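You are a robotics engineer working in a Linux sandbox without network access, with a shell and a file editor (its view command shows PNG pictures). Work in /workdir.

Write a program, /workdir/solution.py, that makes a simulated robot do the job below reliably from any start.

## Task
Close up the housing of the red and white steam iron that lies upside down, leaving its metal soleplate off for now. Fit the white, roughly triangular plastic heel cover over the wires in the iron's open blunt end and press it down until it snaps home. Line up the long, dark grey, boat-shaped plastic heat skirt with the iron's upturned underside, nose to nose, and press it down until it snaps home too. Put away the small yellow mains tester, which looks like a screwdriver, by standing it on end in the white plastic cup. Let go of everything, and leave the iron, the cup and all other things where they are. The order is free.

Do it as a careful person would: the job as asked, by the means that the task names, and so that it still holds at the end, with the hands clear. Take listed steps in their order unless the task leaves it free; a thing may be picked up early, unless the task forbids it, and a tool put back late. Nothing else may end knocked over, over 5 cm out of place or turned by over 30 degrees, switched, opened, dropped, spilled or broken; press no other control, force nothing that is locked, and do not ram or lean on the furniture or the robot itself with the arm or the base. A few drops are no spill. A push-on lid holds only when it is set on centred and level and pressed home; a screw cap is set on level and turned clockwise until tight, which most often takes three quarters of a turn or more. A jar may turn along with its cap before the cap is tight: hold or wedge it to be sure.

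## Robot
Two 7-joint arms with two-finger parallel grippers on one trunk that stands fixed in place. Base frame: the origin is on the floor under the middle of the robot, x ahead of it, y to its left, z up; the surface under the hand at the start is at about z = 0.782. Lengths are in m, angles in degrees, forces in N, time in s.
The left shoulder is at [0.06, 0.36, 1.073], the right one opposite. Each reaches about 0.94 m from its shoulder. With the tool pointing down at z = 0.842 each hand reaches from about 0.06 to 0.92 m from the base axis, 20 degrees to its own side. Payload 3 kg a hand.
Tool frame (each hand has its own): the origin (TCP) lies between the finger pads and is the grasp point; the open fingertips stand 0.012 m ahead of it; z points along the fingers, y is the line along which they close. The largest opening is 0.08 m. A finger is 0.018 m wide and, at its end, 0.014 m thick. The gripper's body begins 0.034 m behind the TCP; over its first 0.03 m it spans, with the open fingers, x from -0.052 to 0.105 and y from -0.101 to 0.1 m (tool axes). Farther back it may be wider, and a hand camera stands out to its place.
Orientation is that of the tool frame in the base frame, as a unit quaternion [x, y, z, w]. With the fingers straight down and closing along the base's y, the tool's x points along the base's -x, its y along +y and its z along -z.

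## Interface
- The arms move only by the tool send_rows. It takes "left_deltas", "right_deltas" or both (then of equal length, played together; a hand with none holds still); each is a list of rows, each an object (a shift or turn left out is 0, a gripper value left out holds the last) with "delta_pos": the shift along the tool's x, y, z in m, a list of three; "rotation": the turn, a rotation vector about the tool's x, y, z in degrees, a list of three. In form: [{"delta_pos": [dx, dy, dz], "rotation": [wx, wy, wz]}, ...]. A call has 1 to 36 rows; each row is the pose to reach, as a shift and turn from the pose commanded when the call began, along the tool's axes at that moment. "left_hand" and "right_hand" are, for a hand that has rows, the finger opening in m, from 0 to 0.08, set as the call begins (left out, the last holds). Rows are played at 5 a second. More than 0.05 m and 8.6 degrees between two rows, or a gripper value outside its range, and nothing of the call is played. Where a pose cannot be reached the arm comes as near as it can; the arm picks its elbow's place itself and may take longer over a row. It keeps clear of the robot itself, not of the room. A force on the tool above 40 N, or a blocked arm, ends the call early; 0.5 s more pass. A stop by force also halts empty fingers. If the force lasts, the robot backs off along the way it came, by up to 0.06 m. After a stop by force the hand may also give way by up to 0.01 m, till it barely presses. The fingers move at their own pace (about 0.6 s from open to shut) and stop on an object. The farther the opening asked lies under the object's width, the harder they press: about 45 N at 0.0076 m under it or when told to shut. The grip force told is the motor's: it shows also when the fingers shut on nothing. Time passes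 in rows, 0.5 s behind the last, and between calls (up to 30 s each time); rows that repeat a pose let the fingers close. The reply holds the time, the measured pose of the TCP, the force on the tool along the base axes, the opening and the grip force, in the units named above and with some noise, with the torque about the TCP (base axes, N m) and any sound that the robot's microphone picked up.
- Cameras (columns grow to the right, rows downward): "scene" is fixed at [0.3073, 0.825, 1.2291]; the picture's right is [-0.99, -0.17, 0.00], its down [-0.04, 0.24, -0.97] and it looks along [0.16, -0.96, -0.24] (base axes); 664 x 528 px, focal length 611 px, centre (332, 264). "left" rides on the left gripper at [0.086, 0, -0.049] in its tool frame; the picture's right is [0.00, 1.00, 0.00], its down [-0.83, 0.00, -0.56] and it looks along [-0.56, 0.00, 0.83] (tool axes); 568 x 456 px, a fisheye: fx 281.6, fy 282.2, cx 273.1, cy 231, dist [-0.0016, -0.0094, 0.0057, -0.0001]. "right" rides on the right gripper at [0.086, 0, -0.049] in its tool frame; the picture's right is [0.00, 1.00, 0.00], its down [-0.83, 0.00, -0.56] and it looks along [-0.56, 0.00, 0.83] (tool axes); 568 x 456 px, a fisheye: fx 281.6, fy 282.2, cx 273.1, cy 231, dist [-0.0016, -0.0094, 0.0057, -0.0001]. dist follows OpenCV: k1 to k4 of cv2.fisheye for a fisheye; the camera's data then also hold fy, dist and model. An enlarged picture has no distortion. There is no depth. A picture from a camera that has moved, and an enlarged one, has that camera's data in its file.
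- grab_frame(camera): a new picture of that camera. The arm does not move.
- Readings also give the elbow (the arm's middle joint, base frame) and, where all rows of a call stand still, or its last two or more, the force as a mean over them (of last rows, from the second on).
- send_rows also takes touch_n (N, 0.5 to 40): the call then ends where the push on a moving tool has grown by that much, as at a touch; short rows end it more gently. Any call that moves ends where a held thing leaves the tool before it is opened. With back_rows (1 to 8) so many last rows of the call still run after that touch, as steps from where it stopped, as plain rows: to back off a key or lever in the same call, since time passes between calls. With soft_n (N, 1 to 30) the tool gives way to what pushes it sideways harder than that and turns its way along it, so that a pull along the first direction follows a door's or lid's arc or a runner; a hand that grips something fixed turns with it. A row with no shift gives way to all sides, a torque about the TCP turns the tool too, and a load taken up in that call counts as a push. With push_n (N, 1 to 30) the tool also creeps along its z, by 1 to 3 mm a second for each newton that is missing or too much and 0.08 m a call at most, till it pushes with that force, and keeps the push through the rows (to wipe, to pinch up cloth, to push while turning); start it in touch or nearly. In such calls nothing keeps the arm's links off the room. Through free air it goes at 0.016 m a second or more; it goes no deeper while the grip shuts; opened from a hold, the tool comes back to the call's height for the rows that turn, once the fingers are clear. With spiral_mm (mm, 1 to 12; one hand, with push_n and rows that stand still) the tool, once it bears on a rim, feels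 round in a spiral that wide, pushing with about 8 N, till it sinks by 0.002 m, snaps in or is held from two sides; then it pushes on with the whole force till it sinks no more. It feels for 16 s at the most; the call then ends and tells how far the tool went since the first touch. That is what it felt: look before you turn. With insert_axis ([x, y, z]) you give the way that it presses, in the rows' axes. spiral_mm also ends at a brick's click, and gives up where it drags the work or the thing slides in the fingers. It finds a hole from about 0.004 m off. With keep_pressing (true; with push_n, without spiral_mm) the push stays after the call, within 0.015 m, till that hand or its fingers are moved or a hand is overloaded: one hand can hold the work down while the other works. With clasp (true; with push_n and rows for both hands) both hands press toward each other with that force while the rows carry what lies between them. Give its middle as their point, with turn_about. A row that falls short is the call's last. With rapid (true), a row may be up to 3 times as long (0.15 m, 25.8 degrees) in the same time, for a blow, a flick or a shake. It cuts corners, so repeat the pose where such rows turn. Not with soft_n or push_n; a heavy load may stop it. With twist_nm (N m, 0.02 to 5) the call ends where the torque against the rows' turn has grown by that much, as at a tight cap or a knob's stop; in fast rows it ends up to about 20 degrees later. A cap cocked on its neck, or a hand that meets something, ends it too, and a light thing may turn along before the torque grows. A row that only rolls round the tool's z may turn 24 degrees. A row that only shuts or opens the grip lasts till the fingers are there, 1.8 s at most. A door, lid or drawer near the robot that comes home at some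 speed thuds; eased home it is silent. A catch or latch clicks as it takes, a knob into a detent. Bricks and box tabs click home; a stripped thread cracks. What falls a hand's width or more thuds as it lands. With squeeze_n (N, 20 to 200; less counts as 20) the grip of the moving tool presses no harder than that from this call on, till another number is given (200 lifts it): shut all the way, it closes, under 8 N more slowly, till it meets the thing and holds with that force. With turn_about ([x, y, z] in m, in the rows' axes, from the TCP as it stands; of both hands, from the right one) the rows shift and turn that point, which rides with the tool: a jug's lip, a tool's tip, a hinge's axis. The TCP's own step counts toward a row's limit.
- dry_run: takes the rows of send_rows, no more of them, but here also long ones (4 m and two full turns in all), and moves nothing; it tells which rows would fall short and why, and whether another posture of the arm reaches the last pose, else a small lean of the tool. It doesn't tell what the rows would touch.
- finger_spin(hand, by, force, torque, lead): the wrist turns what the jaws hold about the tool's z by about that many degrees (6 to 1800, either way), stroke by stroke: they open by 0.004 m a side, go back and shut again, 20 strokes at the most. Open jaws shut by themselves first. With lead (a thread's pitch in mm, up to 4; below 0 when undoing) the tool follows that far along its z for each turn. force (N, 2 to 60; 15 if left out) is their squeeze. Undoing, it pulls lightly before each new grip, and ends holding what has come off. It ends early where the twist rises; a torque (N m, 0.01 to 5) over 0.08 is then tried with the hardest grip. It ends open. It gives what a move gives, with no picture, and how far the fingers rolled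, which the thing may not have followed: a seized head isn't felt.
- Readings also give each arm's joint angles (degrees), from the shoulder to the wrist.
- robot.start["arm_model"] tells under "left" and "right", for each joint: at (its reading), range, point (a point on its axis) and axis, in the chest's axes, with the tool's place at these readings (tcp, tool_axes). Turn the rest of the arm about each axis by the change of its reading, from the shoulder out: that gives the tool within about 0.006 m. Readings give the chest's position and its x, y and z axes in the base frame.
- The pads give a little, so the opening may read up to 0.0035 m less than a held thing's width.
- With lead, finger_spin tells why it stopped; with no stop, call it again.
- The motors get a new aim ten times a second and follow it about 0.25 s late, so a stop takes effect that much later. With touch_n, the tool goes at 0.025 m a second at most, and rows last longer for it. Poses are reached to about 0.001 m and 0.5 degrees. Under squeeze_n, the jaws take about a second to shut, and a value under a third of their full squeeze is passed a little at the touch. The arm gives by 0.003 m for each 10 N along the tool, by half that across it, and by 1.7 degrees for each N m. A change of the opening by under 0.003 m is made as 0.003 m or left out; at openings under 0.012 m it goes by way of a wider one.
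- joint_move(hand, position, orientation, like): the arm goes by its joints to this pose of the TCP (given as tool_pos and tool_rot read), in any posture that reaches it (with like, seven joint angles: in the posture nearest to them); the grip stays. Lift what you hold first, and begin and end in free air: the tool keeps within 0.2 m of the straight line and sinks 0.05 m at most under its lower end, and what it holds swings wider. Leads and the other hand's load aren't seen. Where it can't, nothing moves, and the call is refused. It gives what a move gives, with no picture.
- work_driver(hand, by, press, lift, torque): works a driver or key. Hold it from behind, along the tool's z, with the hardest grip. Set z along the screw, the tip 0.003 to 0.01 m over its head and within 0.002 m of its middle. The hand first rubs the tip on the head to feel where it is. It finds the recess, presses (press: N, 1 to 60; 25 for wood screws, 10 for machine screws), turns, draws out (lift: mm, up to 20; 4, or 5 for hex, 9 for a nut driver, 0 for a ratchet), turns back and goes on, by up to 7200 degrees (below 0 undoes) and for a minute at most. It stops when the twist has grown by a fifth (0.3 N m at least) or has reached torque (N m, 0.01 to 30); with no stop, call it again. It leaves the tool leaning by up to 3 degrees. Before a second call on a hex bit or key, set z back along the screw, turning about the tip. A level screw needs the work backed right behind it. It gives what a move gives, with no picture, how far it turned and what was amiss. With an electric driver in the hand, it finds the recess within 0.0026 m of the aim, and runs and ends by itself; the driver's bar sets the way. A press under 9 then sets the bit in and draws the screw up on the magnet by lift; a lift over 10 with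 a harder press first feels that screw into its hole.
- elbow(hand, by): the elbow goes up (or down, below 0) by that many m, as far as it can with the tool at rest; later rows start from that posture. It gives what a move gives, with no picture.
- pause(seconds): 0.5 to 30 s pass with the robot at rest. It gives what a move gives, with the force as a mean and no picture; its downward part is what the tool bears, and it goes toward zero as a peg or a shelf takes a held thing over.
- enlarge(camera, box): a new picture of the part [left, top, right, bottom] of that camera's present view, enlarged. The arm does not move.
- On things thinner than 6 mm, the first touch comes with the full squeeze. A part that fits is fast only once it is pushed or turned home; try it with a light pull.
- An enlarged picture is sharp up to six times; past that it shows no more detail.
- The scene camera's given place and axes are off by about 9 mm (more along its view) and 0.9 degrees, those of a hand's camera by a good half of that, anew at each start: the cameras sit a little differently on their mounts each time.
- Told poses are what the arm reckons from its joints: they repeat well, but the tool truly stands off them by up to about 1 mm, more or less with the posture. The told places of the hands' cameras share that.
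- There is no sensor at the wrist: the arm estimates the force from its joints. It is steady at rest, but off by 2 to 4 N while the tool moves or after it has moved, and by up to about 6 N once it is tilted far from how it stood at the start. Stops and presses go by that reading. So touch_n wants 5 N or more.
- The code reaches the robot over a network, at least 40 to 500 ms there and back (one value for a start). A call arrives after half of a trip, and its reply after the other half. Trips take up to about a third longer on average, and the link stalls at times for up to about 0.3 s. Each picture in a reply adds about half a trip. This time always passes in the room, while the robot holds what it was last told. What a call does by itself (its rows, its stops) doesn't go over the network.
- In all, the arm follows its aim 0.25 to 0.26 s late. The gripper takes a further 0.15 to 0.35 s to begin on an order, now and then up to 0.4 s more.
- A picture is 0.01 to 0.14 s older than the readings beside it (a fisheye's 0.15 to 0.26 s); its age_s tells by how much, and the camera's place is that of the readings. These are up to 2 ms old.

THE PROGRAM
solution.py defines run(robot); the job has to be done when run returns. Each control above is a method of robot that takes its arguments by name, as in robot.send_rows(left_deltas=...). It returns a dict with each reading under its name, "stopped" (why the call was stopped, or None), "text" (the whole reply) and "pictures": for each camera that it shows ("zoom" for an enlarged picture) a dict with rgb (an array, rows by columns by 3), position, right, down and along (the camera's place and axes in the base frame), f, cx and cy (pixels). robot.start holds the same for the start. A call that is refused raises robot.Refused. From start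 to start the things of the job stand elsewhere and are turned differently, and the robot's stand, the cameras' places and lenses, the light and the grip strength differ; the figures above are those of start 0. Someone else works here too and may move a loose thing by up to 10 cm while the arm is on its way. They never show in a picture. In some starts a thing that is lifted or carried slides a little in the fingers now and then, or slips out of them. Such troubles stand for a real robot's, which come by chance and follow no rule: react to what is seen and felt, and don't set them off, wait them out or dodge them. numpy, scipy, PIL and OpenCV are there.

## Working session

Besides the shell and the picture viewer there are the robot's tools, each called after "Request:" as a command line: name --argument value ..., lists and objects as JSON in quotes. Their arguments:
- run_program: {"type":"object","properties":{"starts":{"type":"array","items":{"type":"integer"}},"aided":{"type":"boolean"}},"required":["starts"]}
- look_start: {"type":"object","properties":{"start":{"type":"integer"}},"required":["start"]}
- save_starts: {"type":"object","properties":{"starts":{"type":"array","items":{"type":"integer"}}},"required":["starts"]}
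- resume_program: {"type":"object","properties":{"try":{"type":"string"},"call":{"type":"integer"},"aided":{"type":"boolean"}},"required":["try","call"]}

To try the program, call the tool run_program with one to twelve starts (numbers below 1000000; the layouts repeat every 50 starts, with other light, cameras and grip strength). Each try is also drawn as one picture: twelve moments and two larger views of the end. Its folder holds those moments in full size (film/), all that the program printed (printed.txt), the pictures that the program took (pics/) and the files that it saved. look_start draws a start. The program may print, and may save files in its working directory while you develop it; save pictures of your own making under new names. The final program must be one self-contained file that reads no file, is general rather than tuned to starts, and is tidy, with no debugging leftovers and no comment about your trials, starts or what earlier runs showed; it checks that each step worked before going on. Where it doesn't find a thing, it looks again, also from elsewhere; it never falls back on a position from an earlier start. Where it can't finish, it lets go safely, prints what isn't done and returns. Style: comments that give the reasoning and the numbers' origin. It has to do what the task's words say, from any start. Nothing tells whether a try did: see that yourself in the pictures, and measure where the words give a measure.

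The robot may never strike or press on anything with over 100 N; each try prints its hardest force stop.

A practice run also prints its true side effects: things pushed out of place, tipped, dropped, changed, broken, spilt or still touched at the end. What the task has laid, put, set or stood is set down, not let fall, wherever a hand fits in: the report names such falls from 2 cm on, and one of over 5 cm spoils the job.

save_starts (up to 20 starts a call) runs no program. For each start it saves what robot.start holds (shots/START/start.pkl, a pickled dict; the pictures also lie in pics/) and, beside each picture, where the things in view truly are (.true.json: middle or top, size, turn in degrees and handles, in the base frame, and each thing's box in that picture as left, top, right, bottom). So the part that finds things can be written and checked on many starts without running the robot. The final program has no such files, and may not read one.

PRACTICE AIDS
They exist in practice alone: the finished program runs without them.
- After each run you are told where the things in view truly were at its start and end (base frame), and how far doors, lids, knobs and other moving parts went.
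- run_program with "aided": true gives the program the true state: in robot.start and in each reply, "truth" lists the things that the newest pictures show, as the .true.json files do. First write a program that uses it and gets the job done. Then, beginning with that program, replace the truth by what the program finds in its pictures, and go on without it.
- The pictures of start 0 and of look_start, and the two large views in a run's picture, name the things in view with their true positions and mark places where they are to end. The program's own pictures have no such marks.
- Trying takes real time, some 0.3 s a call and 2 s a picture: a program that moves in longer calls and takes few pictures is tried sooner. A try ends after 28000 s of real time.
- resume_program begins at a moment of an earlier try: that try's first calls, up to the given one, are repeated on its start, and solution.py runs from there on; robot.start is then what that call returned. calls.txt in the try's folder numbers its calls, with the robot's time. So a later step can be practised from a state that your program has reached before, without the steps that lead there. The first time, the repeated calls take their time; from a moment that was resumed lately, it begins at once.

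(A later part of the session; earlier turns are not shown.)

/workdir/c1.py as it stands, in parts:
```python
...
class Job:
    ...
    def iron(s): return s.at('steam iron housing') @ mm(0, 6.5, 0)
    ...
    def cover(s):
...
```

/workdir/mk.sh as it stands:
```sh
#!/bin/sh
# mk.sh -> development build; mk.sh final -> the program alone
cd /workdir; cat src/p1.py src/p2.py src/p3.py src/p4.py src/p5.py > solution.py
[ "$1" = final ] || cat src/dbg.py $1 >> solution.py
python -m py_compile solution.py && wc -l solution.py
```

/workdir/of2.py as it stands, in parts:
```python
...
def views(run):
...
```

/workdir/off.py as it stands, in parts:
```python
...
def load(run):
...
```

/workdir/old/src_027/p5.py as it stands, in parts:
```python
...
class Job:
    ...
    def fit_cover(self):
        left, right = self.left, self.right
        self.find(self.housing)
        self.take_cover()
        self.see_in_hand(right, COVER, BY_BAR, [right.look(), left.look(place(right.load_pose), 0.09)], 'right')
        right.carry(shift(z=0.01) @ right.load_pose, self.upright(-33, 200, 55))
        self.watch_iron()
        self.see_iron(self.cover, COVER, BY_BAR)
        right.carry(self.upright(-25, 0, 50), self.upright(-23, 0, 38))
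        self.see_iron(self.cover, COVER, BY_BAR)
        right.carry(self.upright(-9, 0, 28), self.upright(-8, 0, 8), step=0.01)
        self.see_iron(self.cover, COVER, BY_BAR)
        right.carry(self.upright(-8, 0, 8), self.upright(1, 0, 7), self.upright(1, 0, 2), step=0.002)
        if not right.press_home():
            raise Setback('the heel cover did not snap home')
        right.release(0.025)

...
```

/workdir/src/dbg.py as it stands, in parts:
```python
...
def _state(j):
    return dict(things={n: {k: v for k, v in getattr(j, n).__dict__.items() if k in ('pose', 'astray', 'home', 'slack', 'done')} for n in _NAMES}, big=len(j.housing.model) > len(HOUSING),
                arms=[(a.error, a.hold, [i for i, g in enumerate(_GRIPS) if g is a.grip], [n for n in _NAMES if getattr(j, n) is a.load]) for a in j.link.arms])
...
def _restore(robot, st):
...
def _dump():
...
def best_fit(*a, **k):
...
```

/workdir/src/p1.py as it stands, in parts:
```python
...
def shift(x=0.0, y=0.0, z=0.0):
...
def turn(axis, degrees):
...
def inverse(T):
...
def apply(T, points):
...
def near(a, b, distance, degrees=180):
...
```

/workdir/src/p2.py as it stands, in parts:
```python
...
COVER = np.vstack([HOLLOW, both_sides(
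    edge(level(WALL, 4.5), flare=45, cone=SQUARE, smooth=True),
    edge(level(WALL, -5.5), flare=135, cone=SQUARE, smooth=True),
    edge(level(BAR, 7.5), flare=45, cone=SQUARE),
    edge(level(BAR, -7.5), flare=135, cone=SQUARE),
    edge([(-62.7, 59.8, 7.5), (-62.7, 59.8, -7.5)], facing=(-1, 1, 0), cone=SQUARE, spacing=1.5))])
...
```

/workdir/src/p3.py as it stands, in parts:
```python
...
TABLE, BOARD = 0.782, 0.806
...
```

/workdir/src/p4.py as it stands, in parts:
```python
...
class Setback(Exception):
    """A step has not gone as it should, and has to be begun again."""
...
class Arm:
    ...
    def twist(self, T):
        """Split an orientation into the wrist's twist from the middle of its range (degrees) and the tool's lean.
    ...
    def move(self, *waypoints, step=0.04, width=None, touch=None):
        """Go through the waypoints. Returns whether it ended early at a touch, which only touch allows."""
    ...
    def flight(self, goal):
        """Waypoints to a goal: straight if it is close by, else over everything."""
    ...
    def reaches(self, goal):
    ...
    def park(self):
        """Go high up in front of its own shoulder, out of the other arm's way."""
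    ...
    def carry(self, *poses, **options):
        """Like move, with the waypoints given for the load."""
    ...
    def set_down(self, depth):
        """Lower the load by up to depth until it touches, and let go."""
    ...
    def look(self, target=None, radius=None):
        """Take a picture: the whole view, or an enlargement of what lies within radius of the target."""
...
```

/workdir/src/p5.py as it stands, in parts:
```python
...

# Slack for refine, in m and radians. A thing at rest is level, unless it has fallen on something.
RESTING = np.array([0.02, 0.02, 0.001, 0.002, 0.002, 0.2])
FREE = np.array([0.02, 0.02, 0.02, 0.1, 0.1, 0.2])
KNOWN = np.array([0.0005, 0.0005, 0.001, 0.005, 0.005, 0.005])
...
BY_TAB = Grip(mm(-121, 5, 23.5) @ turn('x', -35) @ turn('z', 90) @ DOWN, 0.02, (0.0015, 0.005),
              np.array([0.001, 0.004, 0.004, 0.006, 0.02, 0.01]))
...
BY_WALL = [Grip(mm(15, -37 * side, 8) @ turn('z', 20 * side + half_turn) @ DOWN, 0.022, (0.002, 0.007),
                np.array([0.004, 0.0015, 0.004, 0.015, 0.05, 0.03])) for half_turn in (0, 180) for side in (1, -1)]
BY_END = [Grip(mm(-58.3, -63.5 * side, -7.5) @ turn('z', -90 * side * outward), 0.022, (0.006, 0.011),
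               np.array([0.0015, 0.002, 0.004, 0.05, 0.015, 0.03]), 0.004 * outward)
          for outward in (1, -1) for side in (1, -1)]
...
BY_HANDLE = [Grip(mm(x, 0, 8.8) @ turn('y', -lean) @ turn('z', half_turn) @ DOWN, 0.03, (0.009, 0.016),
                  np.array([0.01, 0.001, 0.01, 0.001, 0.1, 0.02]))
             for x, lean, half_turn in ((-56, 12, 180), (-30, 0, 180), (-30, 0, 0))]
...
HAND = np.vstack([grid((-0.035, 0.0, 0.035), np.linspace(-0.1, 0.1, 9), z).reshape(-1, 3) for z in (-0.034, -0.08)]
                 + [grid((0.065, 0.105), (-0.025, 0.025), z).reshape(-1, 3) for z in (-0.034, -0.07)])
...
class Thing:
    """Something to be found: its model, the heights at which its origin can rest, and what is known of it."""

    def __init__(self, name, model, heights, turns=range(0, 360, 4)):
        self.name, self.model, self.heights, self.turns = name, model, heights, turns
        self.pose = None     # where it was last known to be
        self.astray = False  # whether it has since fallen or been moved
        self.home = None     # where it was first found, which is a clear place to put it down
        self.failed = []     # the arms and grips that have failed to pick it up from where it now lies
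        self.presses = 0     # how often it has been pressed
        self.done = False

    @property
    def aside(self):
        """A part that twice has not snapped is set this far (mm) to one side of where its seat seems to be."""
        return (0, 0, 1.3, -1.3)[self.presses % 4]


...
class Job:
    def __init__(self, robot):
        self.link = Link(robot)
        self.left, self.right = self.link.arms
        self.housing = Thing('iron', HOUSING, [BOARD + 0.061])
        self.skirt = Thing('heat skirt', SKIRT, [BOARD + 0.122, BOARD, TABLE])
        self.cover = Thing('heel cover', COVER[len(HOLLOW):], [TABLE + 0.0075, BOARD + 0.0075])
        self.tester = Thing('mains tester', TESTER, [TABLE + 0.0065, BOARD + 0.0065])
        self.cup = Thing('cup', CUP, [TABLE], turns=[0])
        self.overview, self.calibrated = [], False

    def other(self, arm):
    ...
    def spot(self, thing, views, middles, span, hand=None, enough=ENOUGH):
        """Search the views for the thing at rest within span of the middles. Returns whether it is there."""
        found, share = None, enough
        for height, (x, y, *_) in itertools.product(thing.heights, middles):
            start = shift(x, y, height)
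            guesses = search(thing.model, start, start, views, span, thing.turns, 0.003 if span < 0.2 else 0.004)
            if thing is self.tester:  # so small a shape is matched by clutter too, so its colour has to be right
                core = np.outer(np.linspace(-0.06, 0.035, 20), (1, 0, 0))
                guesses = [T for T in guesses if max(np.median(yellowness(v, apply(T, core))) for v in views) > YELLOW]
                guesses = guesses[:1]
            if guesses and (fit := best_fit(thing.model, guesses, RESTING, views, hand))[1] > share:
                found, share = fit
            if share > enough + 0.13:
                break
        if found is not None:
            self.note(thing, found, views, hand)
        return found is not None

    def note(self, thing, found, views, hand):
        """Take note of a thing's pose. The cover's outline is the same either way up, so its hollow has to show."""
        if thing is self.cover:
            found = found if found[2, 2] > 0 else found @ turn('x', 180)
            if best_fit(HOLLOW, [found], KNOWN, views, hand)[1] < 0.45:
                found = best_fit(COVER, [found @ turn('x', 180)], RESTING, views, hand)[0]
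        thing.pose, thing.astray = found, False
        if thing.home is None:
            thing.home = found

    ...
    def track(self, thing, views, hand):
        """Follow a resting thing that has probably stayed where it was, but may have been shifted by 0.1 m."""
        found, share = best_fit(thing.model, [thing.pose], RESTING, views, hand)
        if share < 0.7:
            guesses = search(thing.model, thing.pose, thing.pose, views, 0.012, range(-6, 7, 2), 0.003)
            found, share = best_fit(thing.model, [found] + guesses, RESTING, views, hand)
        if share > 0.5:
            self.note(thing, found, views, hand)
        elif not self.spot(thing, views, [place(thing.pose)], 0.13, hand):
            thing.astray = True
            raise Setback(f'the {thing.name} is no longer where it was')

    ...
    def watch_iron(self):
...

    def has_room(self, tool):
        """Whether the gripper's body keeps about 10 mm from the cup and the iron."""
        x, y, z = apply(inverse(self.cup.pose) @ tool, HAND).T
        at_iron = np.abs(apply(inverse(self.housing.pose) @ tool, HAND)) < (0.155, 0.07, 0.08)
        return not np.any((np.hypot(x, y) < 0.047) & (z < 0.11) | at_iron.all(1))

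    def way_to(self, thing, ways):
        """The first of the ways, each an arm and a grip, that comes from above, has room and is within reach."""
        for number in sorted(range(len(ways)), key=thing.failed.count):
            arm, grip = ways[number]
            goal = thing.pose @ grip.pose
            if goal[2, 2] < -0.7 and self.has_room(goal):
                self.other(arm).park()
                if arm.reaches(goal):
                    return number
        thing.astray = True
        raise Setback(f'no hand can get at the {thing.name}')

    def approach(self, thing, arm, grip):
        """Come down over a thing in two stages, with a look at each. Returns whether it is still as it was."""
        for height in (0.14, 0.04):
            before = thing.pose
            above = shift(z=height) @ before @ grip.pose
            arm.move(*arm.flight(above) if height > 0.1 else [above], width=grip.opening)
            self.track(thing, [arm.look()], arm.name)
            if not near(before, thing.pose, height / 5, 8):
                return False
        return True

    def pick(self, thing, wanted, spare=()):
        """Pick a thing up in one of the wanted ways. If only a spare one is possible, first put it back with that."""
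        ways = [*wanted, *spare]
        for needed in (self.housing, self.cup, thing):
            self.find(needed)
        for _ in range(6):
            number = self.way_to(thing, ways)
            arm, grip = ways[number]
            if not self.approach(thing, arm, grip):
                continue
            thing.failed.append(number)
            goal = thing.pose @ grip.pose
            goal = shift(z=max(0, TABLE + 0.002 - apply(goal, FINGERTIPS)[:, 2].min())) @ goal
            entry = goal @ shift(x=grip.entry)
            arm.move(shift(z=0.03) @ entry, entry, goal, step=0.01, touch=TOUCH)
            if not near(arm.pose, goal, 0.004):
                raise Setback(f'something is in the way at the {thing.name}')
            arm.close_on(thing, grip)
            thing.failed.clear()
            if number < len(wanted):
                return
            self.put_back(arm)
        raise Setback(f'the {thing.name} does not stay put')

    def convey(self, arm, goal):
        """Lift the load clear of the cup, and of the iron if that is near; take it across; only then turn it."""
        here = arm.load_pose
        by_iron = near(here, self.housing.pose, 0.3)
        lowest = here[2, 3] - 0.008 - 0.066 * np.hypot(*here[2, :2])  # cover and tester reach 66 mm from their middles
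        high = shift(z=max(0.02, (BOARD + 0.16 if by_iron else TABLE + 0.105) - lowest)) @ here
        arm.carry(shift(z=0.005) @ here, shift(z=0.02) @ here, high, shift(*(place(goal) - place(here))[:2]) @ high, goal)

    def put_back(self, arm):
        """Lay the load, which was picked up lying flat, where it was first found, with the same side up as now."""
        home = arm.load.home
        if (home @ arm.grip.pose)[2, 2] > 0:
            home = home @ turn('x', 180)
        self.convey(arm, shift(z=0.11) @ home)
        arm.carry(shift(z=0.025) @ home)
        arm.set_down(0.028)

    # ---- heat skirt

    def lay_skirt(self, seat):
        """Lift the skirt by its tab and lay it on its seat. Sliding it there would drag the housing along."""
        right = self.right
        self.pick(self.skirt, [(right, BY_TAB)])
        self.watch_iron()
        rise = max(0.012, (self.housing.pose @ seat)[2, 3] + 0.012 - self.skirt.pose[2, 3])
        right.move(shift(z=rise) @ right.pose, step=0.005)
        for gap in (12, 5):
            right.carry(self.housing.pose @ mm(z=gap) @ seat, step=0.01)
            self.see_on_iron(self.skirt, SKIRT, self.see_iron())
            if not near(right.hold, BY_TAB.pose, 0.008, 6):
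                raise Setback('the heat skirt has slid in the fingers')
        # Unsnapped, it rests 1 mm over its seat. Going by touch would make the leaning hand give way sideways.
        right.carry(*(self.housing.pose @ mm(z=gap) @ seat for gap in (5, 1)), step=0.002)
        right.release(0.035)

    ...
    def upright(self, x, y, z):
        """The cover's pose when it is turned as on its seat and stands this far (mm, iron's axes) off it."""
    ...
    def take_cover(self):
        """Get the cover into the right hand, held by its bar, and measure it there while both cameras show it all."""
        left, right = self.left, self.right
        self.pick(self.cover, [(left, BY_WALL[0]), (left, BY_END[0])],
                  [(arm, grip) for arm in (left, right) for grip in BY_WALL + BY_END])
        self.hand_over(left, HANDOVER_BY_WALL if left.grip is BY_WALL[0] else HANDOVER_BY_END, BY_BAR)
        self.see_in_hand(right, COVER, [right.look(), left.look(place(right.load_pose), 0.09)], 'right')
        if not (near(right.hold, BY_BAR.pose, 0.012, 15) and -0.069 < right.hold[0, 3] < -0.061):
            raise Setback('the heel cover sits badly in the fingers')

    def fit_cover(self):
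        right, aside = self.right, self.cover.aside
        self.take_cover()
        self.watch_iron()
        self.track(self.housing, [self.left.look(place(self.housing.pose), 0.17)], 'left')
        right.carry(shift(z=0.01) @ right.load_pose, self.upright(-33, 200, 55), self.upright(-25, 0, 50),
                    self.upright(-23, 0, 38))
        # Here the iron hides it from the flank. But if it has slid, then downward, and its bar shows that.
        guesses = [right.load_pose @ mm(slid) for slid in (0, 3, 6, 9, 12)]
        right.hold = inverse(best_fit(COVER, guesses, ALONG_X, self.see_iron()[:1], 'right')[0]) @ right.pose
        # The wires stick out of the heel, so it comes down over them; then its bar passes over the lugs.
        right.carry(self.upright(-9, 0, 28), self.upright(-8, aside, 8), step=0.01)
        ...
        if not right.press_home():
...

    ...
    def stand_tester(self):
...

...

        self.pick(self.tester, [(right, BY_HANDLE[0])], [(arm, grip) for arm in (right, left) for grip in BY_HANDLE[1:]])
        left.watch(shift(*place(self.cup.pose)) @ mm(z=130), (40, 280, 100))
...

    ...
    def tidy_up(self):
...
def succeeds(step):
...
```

Request:
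resume_program --try "029_start1" --call 20 --aided true

```text
start 1: the program ran to its end; ended at 184 s after 71 calls; force stops 0; side effects: none; picture: runs/032_start1/film.png
truly, at the start (base frame, m): steam iron housing middle [0.901, -0.016, 0.867], turned 66.0 degrees; yellow mains tester middle [0.486, -0.08, 0.788], turned -90.0 degrees; plastic cup middle [0.385, 0.064, 0.83], turned 39.0 degrees; iron soleplate middle [0.713, -0.085, 0.815], turned 147.0 degrees; black rag middle [0.676, -0.375, 0.799], its own corners [[0.662, -0.21, 0.785], [0.586, -0.525, 0.785], [0.706, -0.524, 0.785], [0.779, -0.232, 0.809]], 56% lying open; large fibre router front antenna middle [0.814, 0.421, 0.838], turned to 4.4 degrees (shut 4.0, open 95.0); iron heel cover middle [0.541, 0.149, 0.789], turned -56.0 degrees; bit case lid middle [0.779, 0.15, 0.819], turned to -0.0 degrees (shut 0.0, open 165.0); red steam seal middle [0.733, 0.112, 0.809], turned -90.0 degrees; screwdriver bit case middle [0.776, 0.158, 0.81], turned -63.0 degrees; large fibre router middle [0.885, 0.346, 0.831], turned -40.0 degrees; steel spring clip middle [0.793, -0.36, 0.808], turned -148.0 degrees; pliers handle middle [0.822, -0.315, 0.812], turned to 0.0 degrees (shut 0.0, open 32.0); iron heat skirt middle [0.882, 0.016, 0.941], turned 57.0 degrees; long red screwdriver middle [0.783, -0.189, 0.816], turned -87.0 degrees
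truly, at the end (base frame, m): steam iron housing middle [0.901, -0.016, 0.867], turned 66.0 degrees; yellow mains tester middle [0.486, -0.08, 0.788], turned -90.0 degrees; plastic cup middle [0.385, 0.064, 0.83], turned 39.0 degrees; black rag middle [0.676, -0.375, 0.799], its own corners [[0.662, -0.21, 0.785], [0.586, -0.525, 0.785], [0.706, -0.524, 0.785], [0.779, -0.232, 0.809]], 56% lying open; fan motor shaft middle [0.789, -0.594, 0.913], turned to -0.0 degrees (shut 0.0, open 360.0); large fibre router front antenna middle [0.814, 0.421, 0.838], turned to 4.4 degrees (shut 4.0, open 95.0); white fan capacitor middle [0.809, -0.405, 0.818], turned -36.0 degrees; steel spring clip middle [0.793, -0.36, 0.808], turned -148.0 degrees; small screw middle [0.776, -0.277, 0.809], turned -140.0 degrees; ceiling fan motor middle [0.789, -0.594, 0.823], turned -90.0 degrees; iron heel cover middle [0.542, 0.146, 0.788], turned 140.0 degrees; pliers handle middle [0.822, -0.315, 0.812], turned to 0.0 degrees (shut 0.0, open 32.0)
truly, parts that move: large fibre router front antenna turns from 4 (shut) to 95 (open) degrees: 4.4 at the start, 4.4 to 4.4 on the way, 4.4 at the end; bit case lid turns from 0 (shut) to 165 (open) degrees: -0 at the start, -0 to -0 on the way, -0 at the end; pliers handle turns from 0 (shut) to 32 (open) degrees: 0 at the start, 0 to 0 on the way, 0 at the end; steel terminal screw turns from 0 (shut) to 1080 (open) degrees: 0 at the start, 0 to 0 on the way, 0 at the end; large fibre router back antenna turns from 18 (shut) to 95 (open) degrees: 17.7 at the start, 17.7 to 17.7 on the way, 17.7 at the end; brass terminal screw turns from 0 (shut) to 1080 (open) degrees: 360 at the start, 360 to 360 on the way, 360 at the end; fan motor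 shaft turns from 0 (shut) to 360 (open) degrees: -0 at the start, -0 to -0 on the way, -0 at the end; skirt's neutral contact slides from 0 (shut) to 2 (open) mm: -0 at the start, -0 to -0 on the way, -0 at the end
skirt done at 44
Setback: the left hand missed the heel cover.
```

```bash
cd /workdir; cut -c1-190 runs/032_start1/trace.txt | tail -22;  python -c "
exec(open('of2.py').read())
V=views('032')[-3:]; cv2.imwrite('pics/a.png',np.hstack([cv2.resize(v.rgb,(450,361)) for v in V])[...,::-1]); print([v.n for v in V])"
```

```text
 10  69.1 track heat skirt [881.6  15.3 928.7  57.    1. ] [0.66, 0.66]
 12  74.8 close_on right heat skirt 0.0027 [0]
 17  82.8 track iron [896.  -14.8 866.5  65.7   1. ] [0.78]
 17  82.8 see_in_hand right heat skirt [-0.7 -0.7 -1.4  0.1  0.5 -0.1] [0.7]
 17  82.8 see_on_iron [-1.1 -0.2 11.2 -0.1 -0.   0. ] true [-0.5 -0.8 11. ]
 20  86.3 track iron [896.2 -14.7 866.9  65.4   1. ] [0.79]
 20  86.3 see_in_hand right heat skirt [-0.8 -0.7 -1.4  0.   0.5 -0.1] [0.59]
 20  86.3 see_on_iron [ 0.2  0.2  5.1 -0.1 -0.1  0.2] true [ 0.8 -1.3  4. ]
 25  94.3 track iron [896.2 -14.6 866.7  65.3   1. ] [0.83]
 25  94.3 see_on_iron [-0.1  0.7  0.5 -0.2 -0.3  0.3] true [ 0.4 -0.4  1. ]
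 39 114.6 ! ['heard: snap']
 40 116.0 press_home True [-0.7, -2.9, 1.3]
 47 132.8 spot heel cover True [ 523.4  117.9  790.2 -114.6   -1. ] [0.89, 0.01, 0.91]
 48 132.8 dry left hand would fall short: row 23, 24, 25, 26, 27, 28, 29 (row 23: joint 2, 7 at its end (1 is at the shoulder); short by 0.002 m and 38.0 degrees; another posture of the arm 
 49 132.8 dry left hand would fall short: row 23, 24, 25, 26, 27, 28, 29 (row 23: joint 2, 7 at its end (1 is at the shoulder); short by 0.002 m and 38.0 degrees; another posture of the arm 
 52 138.2 track heel cover [ 524.   118.   787.9 -114.9   -1. ] [0.64, 0.69, 0.02, 0.7]
 54 140.7 track heel cover [ 524.3  117.9  788.1 -114.4   -1. ] [0.6, 0.6, 0.01, 0.6]
 56 146.6 close_on left heel cover 0.0081 [7]
 59 155.0 touch stopped in row 6 (left hand):  [0.455, 0.1345, 0.8055] [-0.9, 0.3, 2.0] 8
 64 166.8 track heel cover [546.4 153.9 795.8 -39.7  -1. ] [0.41, 0.59, 0.05, 0.59]
 66 169.3 track heel cover [546.5 152.4 795.2 -39.1  -1. ] [0.51, 0.52, 0.14, 0.52]
 69 177.6 SETBACK the left hand missed the heel cover
[54, 64, 66]
```

View /workdir/pics/a.png

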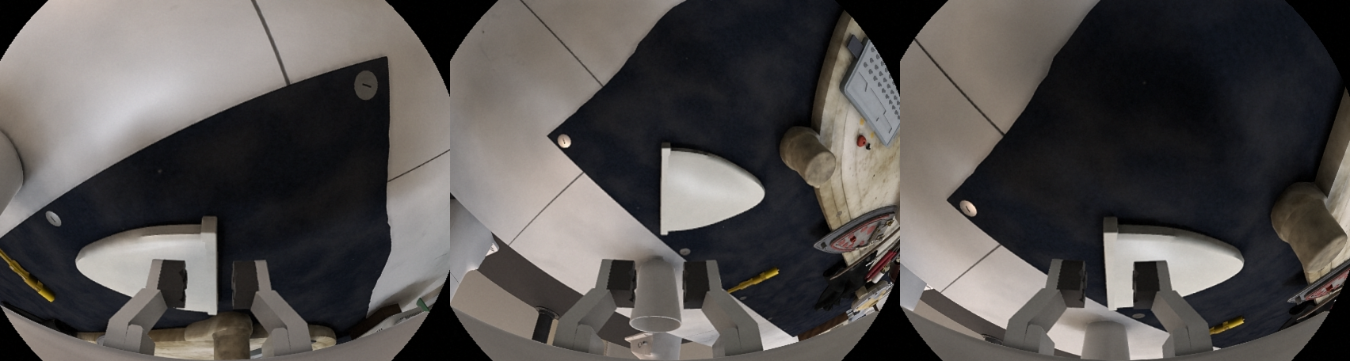

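```bash
cd /workdir; python - <<'E'
s=open('src/p5.py').read()
s=s.replace('''    """Something to be found: its model, the heights at which its origin can rest, and what is known of it."""

    def __init__(self, name, model, heights, turns=range(0, 360, 4)):
        self.name, self.model, self.heights, self.turns = name, model, heights, turns
''','''    """Something to be found: its model, the heights at which its origin can rest, and what is known of it.

    The ways to pick it up are each an arm and a grip. The job can go on from a wanted one; a spare one only serves
    to lay the thing down where a wanted one is possible.
    """

    def __init__(self, name, model, heights, wanted=(), spare=(), turns=range(0, 360, 4), slack=RESTING):
        self.name, self.model, self.heights, self.turns, self.slack = name, model, heights, turns, slack
        self.wanted, self.ways = wanted, [*wanted, *spare]
''')
s=s.replace("# the arms and grips that have failed to pick it up from where it now lies","# the numbers of the ways that have failed since it was last picked up")
s=s.replace('''        self.left, self.right = self.link.arms
''','''        left, right = self.left, self.right = self.link.arms
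''')
s=s.replace('''[BOARD + 0.122, BOARD, TABLE])''','''[BOARD + 0.122, BOARD, TABLE], [(right, BY_TAB)])''')
s=s.replace('''[TABLE + 0.0075, BOARD + 0.0075])''','''[TABLE + 0.007, BOARD + 0.007],
                           [(left, BY_WALL[0]), (left, BY_END[0])], itertools.product((left, right), BY_WALL + BY_END),
                           slack=ROCKING)''')
s=s.replace('''[TABLE + 0.0065, BOARD + 0.0065])''','''[TABLE + 0.0065, BOARD + 0.0065],
                            [(right, BY_HANDLE[0])], itertools.product((right, left), BY_HANDLE[1:]))''')
s=s.replace('''FREE = np.array''','''ROCKING = np.array([0.02, 0.02, 0.0015, 0.02, 0.02, 0.2])
FREE = np.array''',1)
s=s.replace("A thing at rest is level, unless it has fallen on something.","A thing at rest is level, but the cover tips by up to 2 degrees on its bar.")
s=s.replace("best_fit(thing.model, guesses, RESTING, views, hand)","best_fit(thing.model, guesses, thing.slack, views, hand)")
s=s.replace("best_fit(COVER, [found @ turn('x', 180)], RESTING, views, hand)","best_fit(COVER, [found @ turn('x', 180)], thing.slack, views, hand)")
s=s.replace("best_fit(thing.model, [thing.pose], RESTING, views, hand)","best_fit(thing.model, [thing.pose], thing.slack, views, hand)")
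s=s.replace("best_fit(thing.model, [found] + guesses, RESTING, views, hand)","best_fit(thing.model, [found] + guesses, thing.slack, views, hand)")
a=s.index("    def has_room"); b=s.index("    def approach")
s=s[:a]+'''    def has_room(self, tool):
        """Whether the hand comes from above, and its body keeps about 10 mm from the cup and the iron."""
        x, y, z = apply(inverse(self.cup.pose) @ tool, HAND).T
        at_cup = (np.hypot(x, y) < 0.047) & (z < 0.135)  # as high as the tester stands in it
        at_iron = np.abs(apply(inverse(self.housing.pose) @ tool, HAND)) < (0.155, 0.07, 0.08)
        return tool[2, 2] < -0.7 and not at_cup.any() and not at_iron.all(1).any()

    def way_to(self, thing):
        """The number of the first way that has room and is within reach. Those that have failed come last."""
        for number in sorted(range(len(thing.ways)), key=thing.failed.count):
            arm, grip = thing.ways[number]
            if self.has_room(thing.pose @ grip.pose):
                self.other(arm).park()
                if arm.reaches(thing.pose @ grip.pose):
                    return number
        thing.astray = True
        raise Setback(f'no hand can get at the {thing.name}')

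'''+s[b:]
a=s.index("    def approach"); b=s.index("    def pick")
s=s[:a]+'''    def approach(self, thing, arm, grip):
        """Come down over a thing in two stages, with a look at each. Returns whether it is still as it was."""
        views = []
        for height in (0.14, 0.04):
            before = thing.pose
            above = shift(z=height) @ before @ grip.pose
            arm.move(*arm.flight(above) if height > 0.1 else [above], width=grip.opening)
            views.append(arm.look())
            self.track(thing, views[-1:], arm.name)
            if not near(before, thing.pose, height / 5, 8):
                return False
        thing.pose = best_fit(thing.model, [thing.pose], thing.slack, views, arm.name)[0]
        return True

'''+s[b:]
s=s.replace('''    def pick(self, thing, wanted, spare=()):
        """Pick a thing up in one of the wanted ways. If only a spare one is possible, first put it back with that."""
        ways = [*wanted, *spare]
''','''    def pick(self, thing):
        """Pick a thing up in one of the wanted ways. If only a spare one is possible, first put it back with that."""
''').replace("self.way_to(thing, ways)","self.way_to(thing)").replace("arm, grip = ways[number]","arm, grip = thing.ways[number]").replace("number < len(wanted)","number < len(thing.wanted)")
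a=s.index("    def put_back"); b=s.index("    # ---- heat skirt")
s=s[:a]+'''    def put_back(self, arm):
        """Lay the load where it was first found, turned so that this hand and then a wanted grip have room."""
        def handy(where):
            return any(self.has_room(where @ grip.pose) and abs(taker.twist(where @ grip.pose)[0]) < 100
                       for taker, grip in thing.wanted)

        thing = arm.load
        home = thing.home if (thing.home @ arm.grip.pose)[2, 2] < 0 else thing.home @ turn('x', 180)
        turned = [home @ turn('z', degrees) for degrees in sorted(range(-150, 181, 30), key=abs)]
        for where in sorted(turned, key=handy, reverse=True):
            if self.has_room(where @ arm.hold) and arm.reaches(where @ arm.hold):
                break
        else:
            raise Setback(f'there is no room to put the {thing.name} back')
        self.convey(arm, shift(z=0.13) @ where)
        arm.carry(shift(z=0.025) @ where)
        arm.set_down(0.028)
        thing.pose = where

'''+s[b:]
s=s.replace("self.pick(self.skirt, [(right, BY_TAB)])","self.pick(self.skirt)")
s=s.replace('''        self.pick(self.cover, [(left, BY_WALL[0]), (left, BY_END[0])],
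                  [(arm, grip) for arm in (left, right) for grip in BY_WALL + BY_END])
''','''        self.pick(self.cover)
''')
s=s.replace("self.pick(self.tester, [(right, BY_HANDLE[0])], [(arm, grip) for arm in (right, left) for grip in BY_HANDLE[1:]])","self.pick(self.tester)")
s=s.replace("else TABLE + 0.105) - lowest","else TABLE + 0.125) - lowest")
open('src/p5.py','w').write(s)
s=open('src/dbg.py').read()
s=s.replace("('pose', 'astray', 'home', 'slack', 'done')","('pose', 'astray', 'home', 'done')")
s+='''def _resume(robot, st):
    j = _restore(robot, pickle.loads(st)); j.left.look(); j.right.look(); return j
'''
open('src/dbg.py','w').write(s)
E
cat > st.py <<'E'
import sys,pickle,glob
S=pickle.load(open(glob.glob('runs/%s*/state.pkl'%sys.argv[1])[0],'rb')); n=int(sys.argv[2]); st=S[n+1 if len(sys.argv)<4 else int(sys.argv[3])]
for d in st['things'].values(): d.pop('slack',None)
open('src/st.py','w').write('_ST = %r\n'%pickle.dumps(st))
E
python st.py 032 44; cat > src/x4.py <<'E'
def run(robot):
  try:
    j = _resume(robot, _ST)
    succeeds(j.fit_cover); j.tidy_up()
  finally: _dump()
E
./mk.sh "src/st.py src/x4.py"
```

```text
1295 solution.py
```

Request:
resume_program --try "032_start1" --call 44 --aided true

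```text
start 1: the program ran to its end; ended at 257 s after 75 calls; force stops 0; side effects: none; picture: runs/033_start1/film.png
truly, at the start (base frame, m): steam iron housing middle [0.901, -0.016, 0.867], turned 66.0 degrees; yellow mains tester middle [0.486, -0.08, 0.788], turned -90.0 degrees; plastic cup middle [0.385, 0.064, 0.83], turned 39.0 degrees; iron soleplate middle [0.713, -0.085, 0.815], turned 147.0 degrees; black rag middle [0.676, -0.375, 0.799], its own corners [[0.662, -0.21, 0.785], [0.586, -0.525, 0.785], [0.706, -0.524, 0.785], [0.779, -0.232, 0.809]], 56% lying open; large fibre router front antenna middle [0.814, 0.421, 0.838], turned to 4.4 degrees (shut 4.0, open 95.0); iron heel cover middle [0.541, 0.149, 0.789], turned -56.0 degrees; bit case lid middle [0.779, 0.15, 0.819], turned to -0.0 degrees (shut 0.0, open 165.0); red steam seal middle [0.733, 0.112, 0.809], turned -90.0 degrees; screwdriver bit case middle [0.776, 0.158, 0.81], turned -63.0 degrees; large fibre router middle [0.885, 0.346, 0.831], turned -40.0 degrees; steel spring clip middle [0.793, -0.36, 0.808], turned -148.0 degrees; pliers handle middle [0.822, -0.315, 0.812], turned to 0.0 degrees (shut 0.0, open 32.0); iron heat skirt middle [0.882, 0.016, 0.941], turned 57.0 degrees; long red screwdriver middle [0.783, -0.189, 0.816], turned -87.0 degrees
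truly, at the end (base frame, m): steam iron housing middle [0.901, -0.016, 0.867], turned 66.0 degrees; yellow mains tester middle [0.486, -0.08, 0.788], turned -90.0 degrees; plastic cup middle [0.385, 0.064, 0.83], turned 39.0 degrees; black rag middle [0.676, -0.375, 0.799], its own corners [[0.662, -0.21, 0.785], [0.586, -0.525, 0.785], [0.706, -0.524, 0.785], [0.779, -0.232, 0.809]], 56% lying open; fan motor shaft middle [0.789, -0.594, 0.913], turned to -0.0 degrees (shut 0.0, open 360.0); large fibre router front antenna middle [0.814, 0.421, 0.838], turned to 4.4 degrees (shut 4.0, open 95.0); white fan capacitor middle [0.809, -0.405, 0.818], turned -36.0 degrees; steel spring clip middle [0.793, -0.36, 0.808], turned -148.0 degrees; ceiling fan motor middle [0.789, -0.594, 0.823], turned -90.0 degrees; pliers handle middle [0.822, -0.315, 0.812], turned to 0.0 degrees (shut 0.0, open 32.0); small screw middle [0.838, -0.414, 0.809], turned -170.0 degrees; iron heel cover middle [0.542, 0.149, 0.789], turned -57.0 degrees
truly, parts that move: large fibre router front antenna turns from 4 (shut) to 95 (open) degrees: 4.4 at the start, 4.4 to 4.4 on the way, 4.4 at the end; bit case lid turns from 0 (shut) to 165 (open) degrees: -0 at the start, -0 to -0 on the way, -0 at the end; pliers handle turns from 0 (shut) to 32 (open) degrees: 0 at the start, 0 to 0 on the way, 0 at the end; steel terminal screw turns from 0 (shut) to 1080 (open) degrees: 0 at the start, 0 to 0 on the way, 0 at the end; large fibre router back antenna turns from 18 (shut) to 95 (open) degrees: 17.7 at the start, 17.7 to 17.7 on the way, 17.7 at the end; fan motor shaft turns from 0 (shut) to 360 (open) degrees: -0 at the start, -0 to -0 on the way, -0 at the end; skirt's neutral contact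 slides from 0 (shut) to 2 (open) mm: -0 at the start, -0 to -0 on the way, -0 at the end; skirt's live contact slides from 0 (shut) to 2 (open) mm: -0 at the start, -0 to -0 on the way, -0 at the end
Setback: the right arm fell short of its goal.
```

```bash
cd /workdir; cut -c1-230 runs/033_start1/trace.txt | grep -v "dry "; python -c "
exec(open('of2.py').read())
V=[v for v in views('033') if v.tag in ('hand_over','take_cover')][:4]; cv2.imwrite('pics/a.png',np.hstack([cv2.resize(v.rgb,(400,321)) for v in V])[...,::-1]); print([v.n for v in V])"
```

```text
  5 103.8 spot heel cover True [ 523.4  118.1  789.8 -114.6   -1. ] [0.96, 0.01, 0.98]
 10 109.4 track heel cover [ 524.   118.1  788.6 -114.7   -1. ] [0.78, 0.01, 0.78]
 12 111.8 track heel cover [ 523.9  118.   789.4 -114.5   -1. ] [0.71, 0.05, 0.71]
 14 117.8 close_on left heel cover 0.0081 [7]
 18 126.0 touch stopped in row 7 (left hand):  [0.4592, 0.1786, 0.799] [-1.1, 0.4, 3.2] 8
 26 136.0 track heel cover [541.3 149.3 789.  -69.1  -1. ] [0.74, 0.8, 0.02, 0.8]
 28 138.3 track heel cover [541.  149.2 789.4 -69.   -1. ] [0.7, 0.7, 0.11, 0.7]
 30 144.4 close_on left heel cover 0.0081 [7]
 34 151.6 touch stopped in row 7 (left hand):  [0.46, 0.1784, 0.7988] [-0.7, 0.0, 2.2] 8
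 39 163.6 track heel cover [543.1 149.  788.7 -68.7  -1. ] [0.75, 0.77, 0.01, 0.77]
 41 165.9 track heel cover [542.8 148.1 789.2 -68.7  -1. ] [0.73, 0.11, 0.72]
 42 169.3 touch stopped in row 8 (left hand):  [0.5837, 0.2262, 0.8017] [-2.5, 0.8, 2.3] 9
 43 171.7 close_on left heel cover 0.0081 [6]
 47 182.9 see_in_hand left heel cover [ 0.2  3.5  3.5 -0.8 -0.2 -0.8] [0.72, 0.58]
 49 190.0 close_on right heel cover 0.0144 [1]
 53 194.5 see_in_hand right heel cover [ 0.2  0.2 -0.4  0.1 -0.1  0.3] [0.66]
 55 199.7 track iron [894.7 -13.9 865.9  65.5   1. ] [0.85]
 56 204.6 ! ['right hand out of reach, approached as far as the arm can: row 12 (row 12: the arm would meet the other arm; short by 0.004 m and 5.0 degrees)']
 56 204.6 SETBACK the right arm fell short of its goal
 61 220.4 see_in_hand right heel cover [ 0.6  0.2  0.1 -0.1 -0.   0.3] [0.68]
 63 226.7 close_on left heel cover 0.0042 [2]
 70 246.3 touch stopped in row 7 (left hand):  [0.5299, 0.1112, 0.7973] [0.2, 0.3, 1.6] 8
[46, 47, 52, 53]
```

View /workdir/pics/a.png

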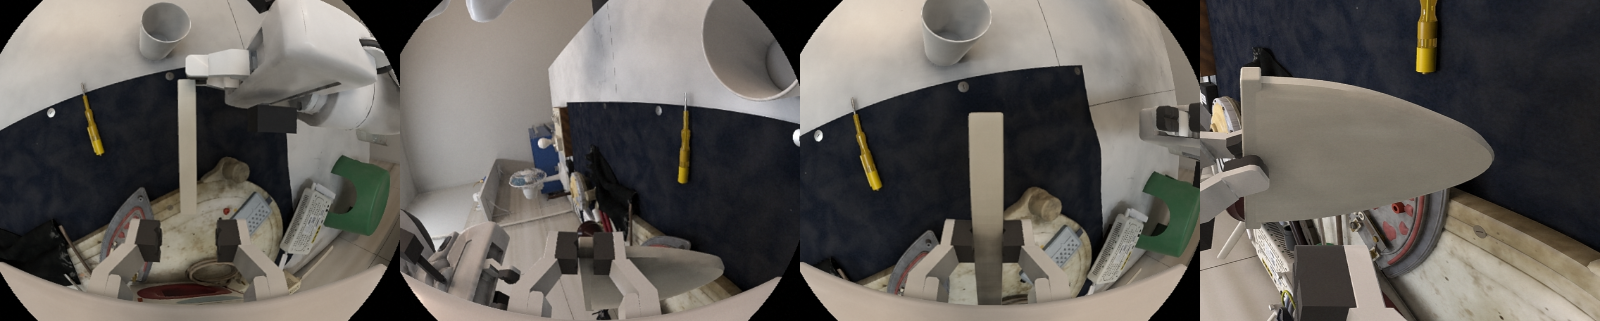

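```bash
cd /workdir; grep "dry " runs/033_start1/trace.txt | cut -c1-170; python - <<'E'
s=open('src/p5.py').read()
s=s.replace('''        self.take_cover()
        self.watch_iron()
''','''        self.take_cover()
        right.carry(self.upright(-40, 290, 55))
        self.watch_iron()
''')
s=s.replace('''        right.carry(shift(z=0.01) @ right.load_pose, self.upright(-33, 200, 55), self.upright(-25, 0, 50),
                    self.upright(-23, 0, 38))
''','''        right.carry(self.upright(-25, 0, 50), self.upright(-23, 0, 38))
''')
s=s.replace("            if not near(arm.pose, goal, 0.004):\n                raise Setback(f'something","            if not near(arm.pose, goal, 0.0025):\n                raise Setback(f'something")
s=s.replace('''        turned = [home @ turn('z', degrees) for degrees in sorted(range(-150, 181, 30), key=abs)]
        for where in sorted(turned, key=handy, reverse=True):
            if self.has_room(where @ arm.hold) and arm.reaches(where @ arm.hold):
                break
''','''        turns = sorted(range(-150, 181, 30), key=lambda d: (not handy(home @ turn('z', d)), thing.laid.count(d), abs(d)))
        for degrees in turns:
            where = home @ turn('z', degrees)
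            if self.has_room(where @ arm.hold) and arm.reaches(where @ arm.hold):
                thing.laid.append(degrees)
                break
''')
s=s.replace('''        self.presses = 0 ''','''        self.laid = []       # the turns with which it has been put back, of which the least used are tried first
        self.presses = 0 ''')
open('src/p5.py','w').write(s)
E
python st.py 033 34 35; cat > src/x4.py <<'E'
def run(robot):
  try:
    j = _resume(robot, _ST); j.cover.astray = True; j.left.load = None; j.left.park()
    succeeds(j.fit_cover); j.tidy_up()
  finally: _dump()
E
sed -n 76,84p runs/033_start1/calls.txt; grep -c . runs/033_start1/calls.txt
```

```text
  6 103.8 dry left hand would fall short: row 24, 25, 26, 27, 28, 29 (row 24: joint 7 at its end (1 is at the shoulder); short by 0.001 m and 30.0 degrees; another postur
  7 103.8 dry left hand would fall short: row 24, 25, 26, 27, 28, 29 (row 24: joint 7 at its end (1 is at the shoulder); short by 0.001 m and 30.0 degrees; another postur
 22 131.5 dry left hand would fall short: row 25, 26, 27, 28 (row 25: joint 2, 7 at its end (1 is at the shoulder); short by 0.001 m and 49.0 degrees; another posture of 
 23 131.5 dry left hand would fall short: row 25, 26, 27, 28 (row 25: joint 2, 7 at its end (1 is at the shoulder); short by 0.001 m and 49.0 degrees; another posture of 
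76 147.5 s send_rows
77 149.3 s send_rows
78 151.6 s send_rows
79 153.8 s send_rows
80 155.5 s send_rows
81 155.9 s dry_run
82 163.6 s send_rows
83 163.9 s grab_frame
84 165.9 s send_rows
119
```

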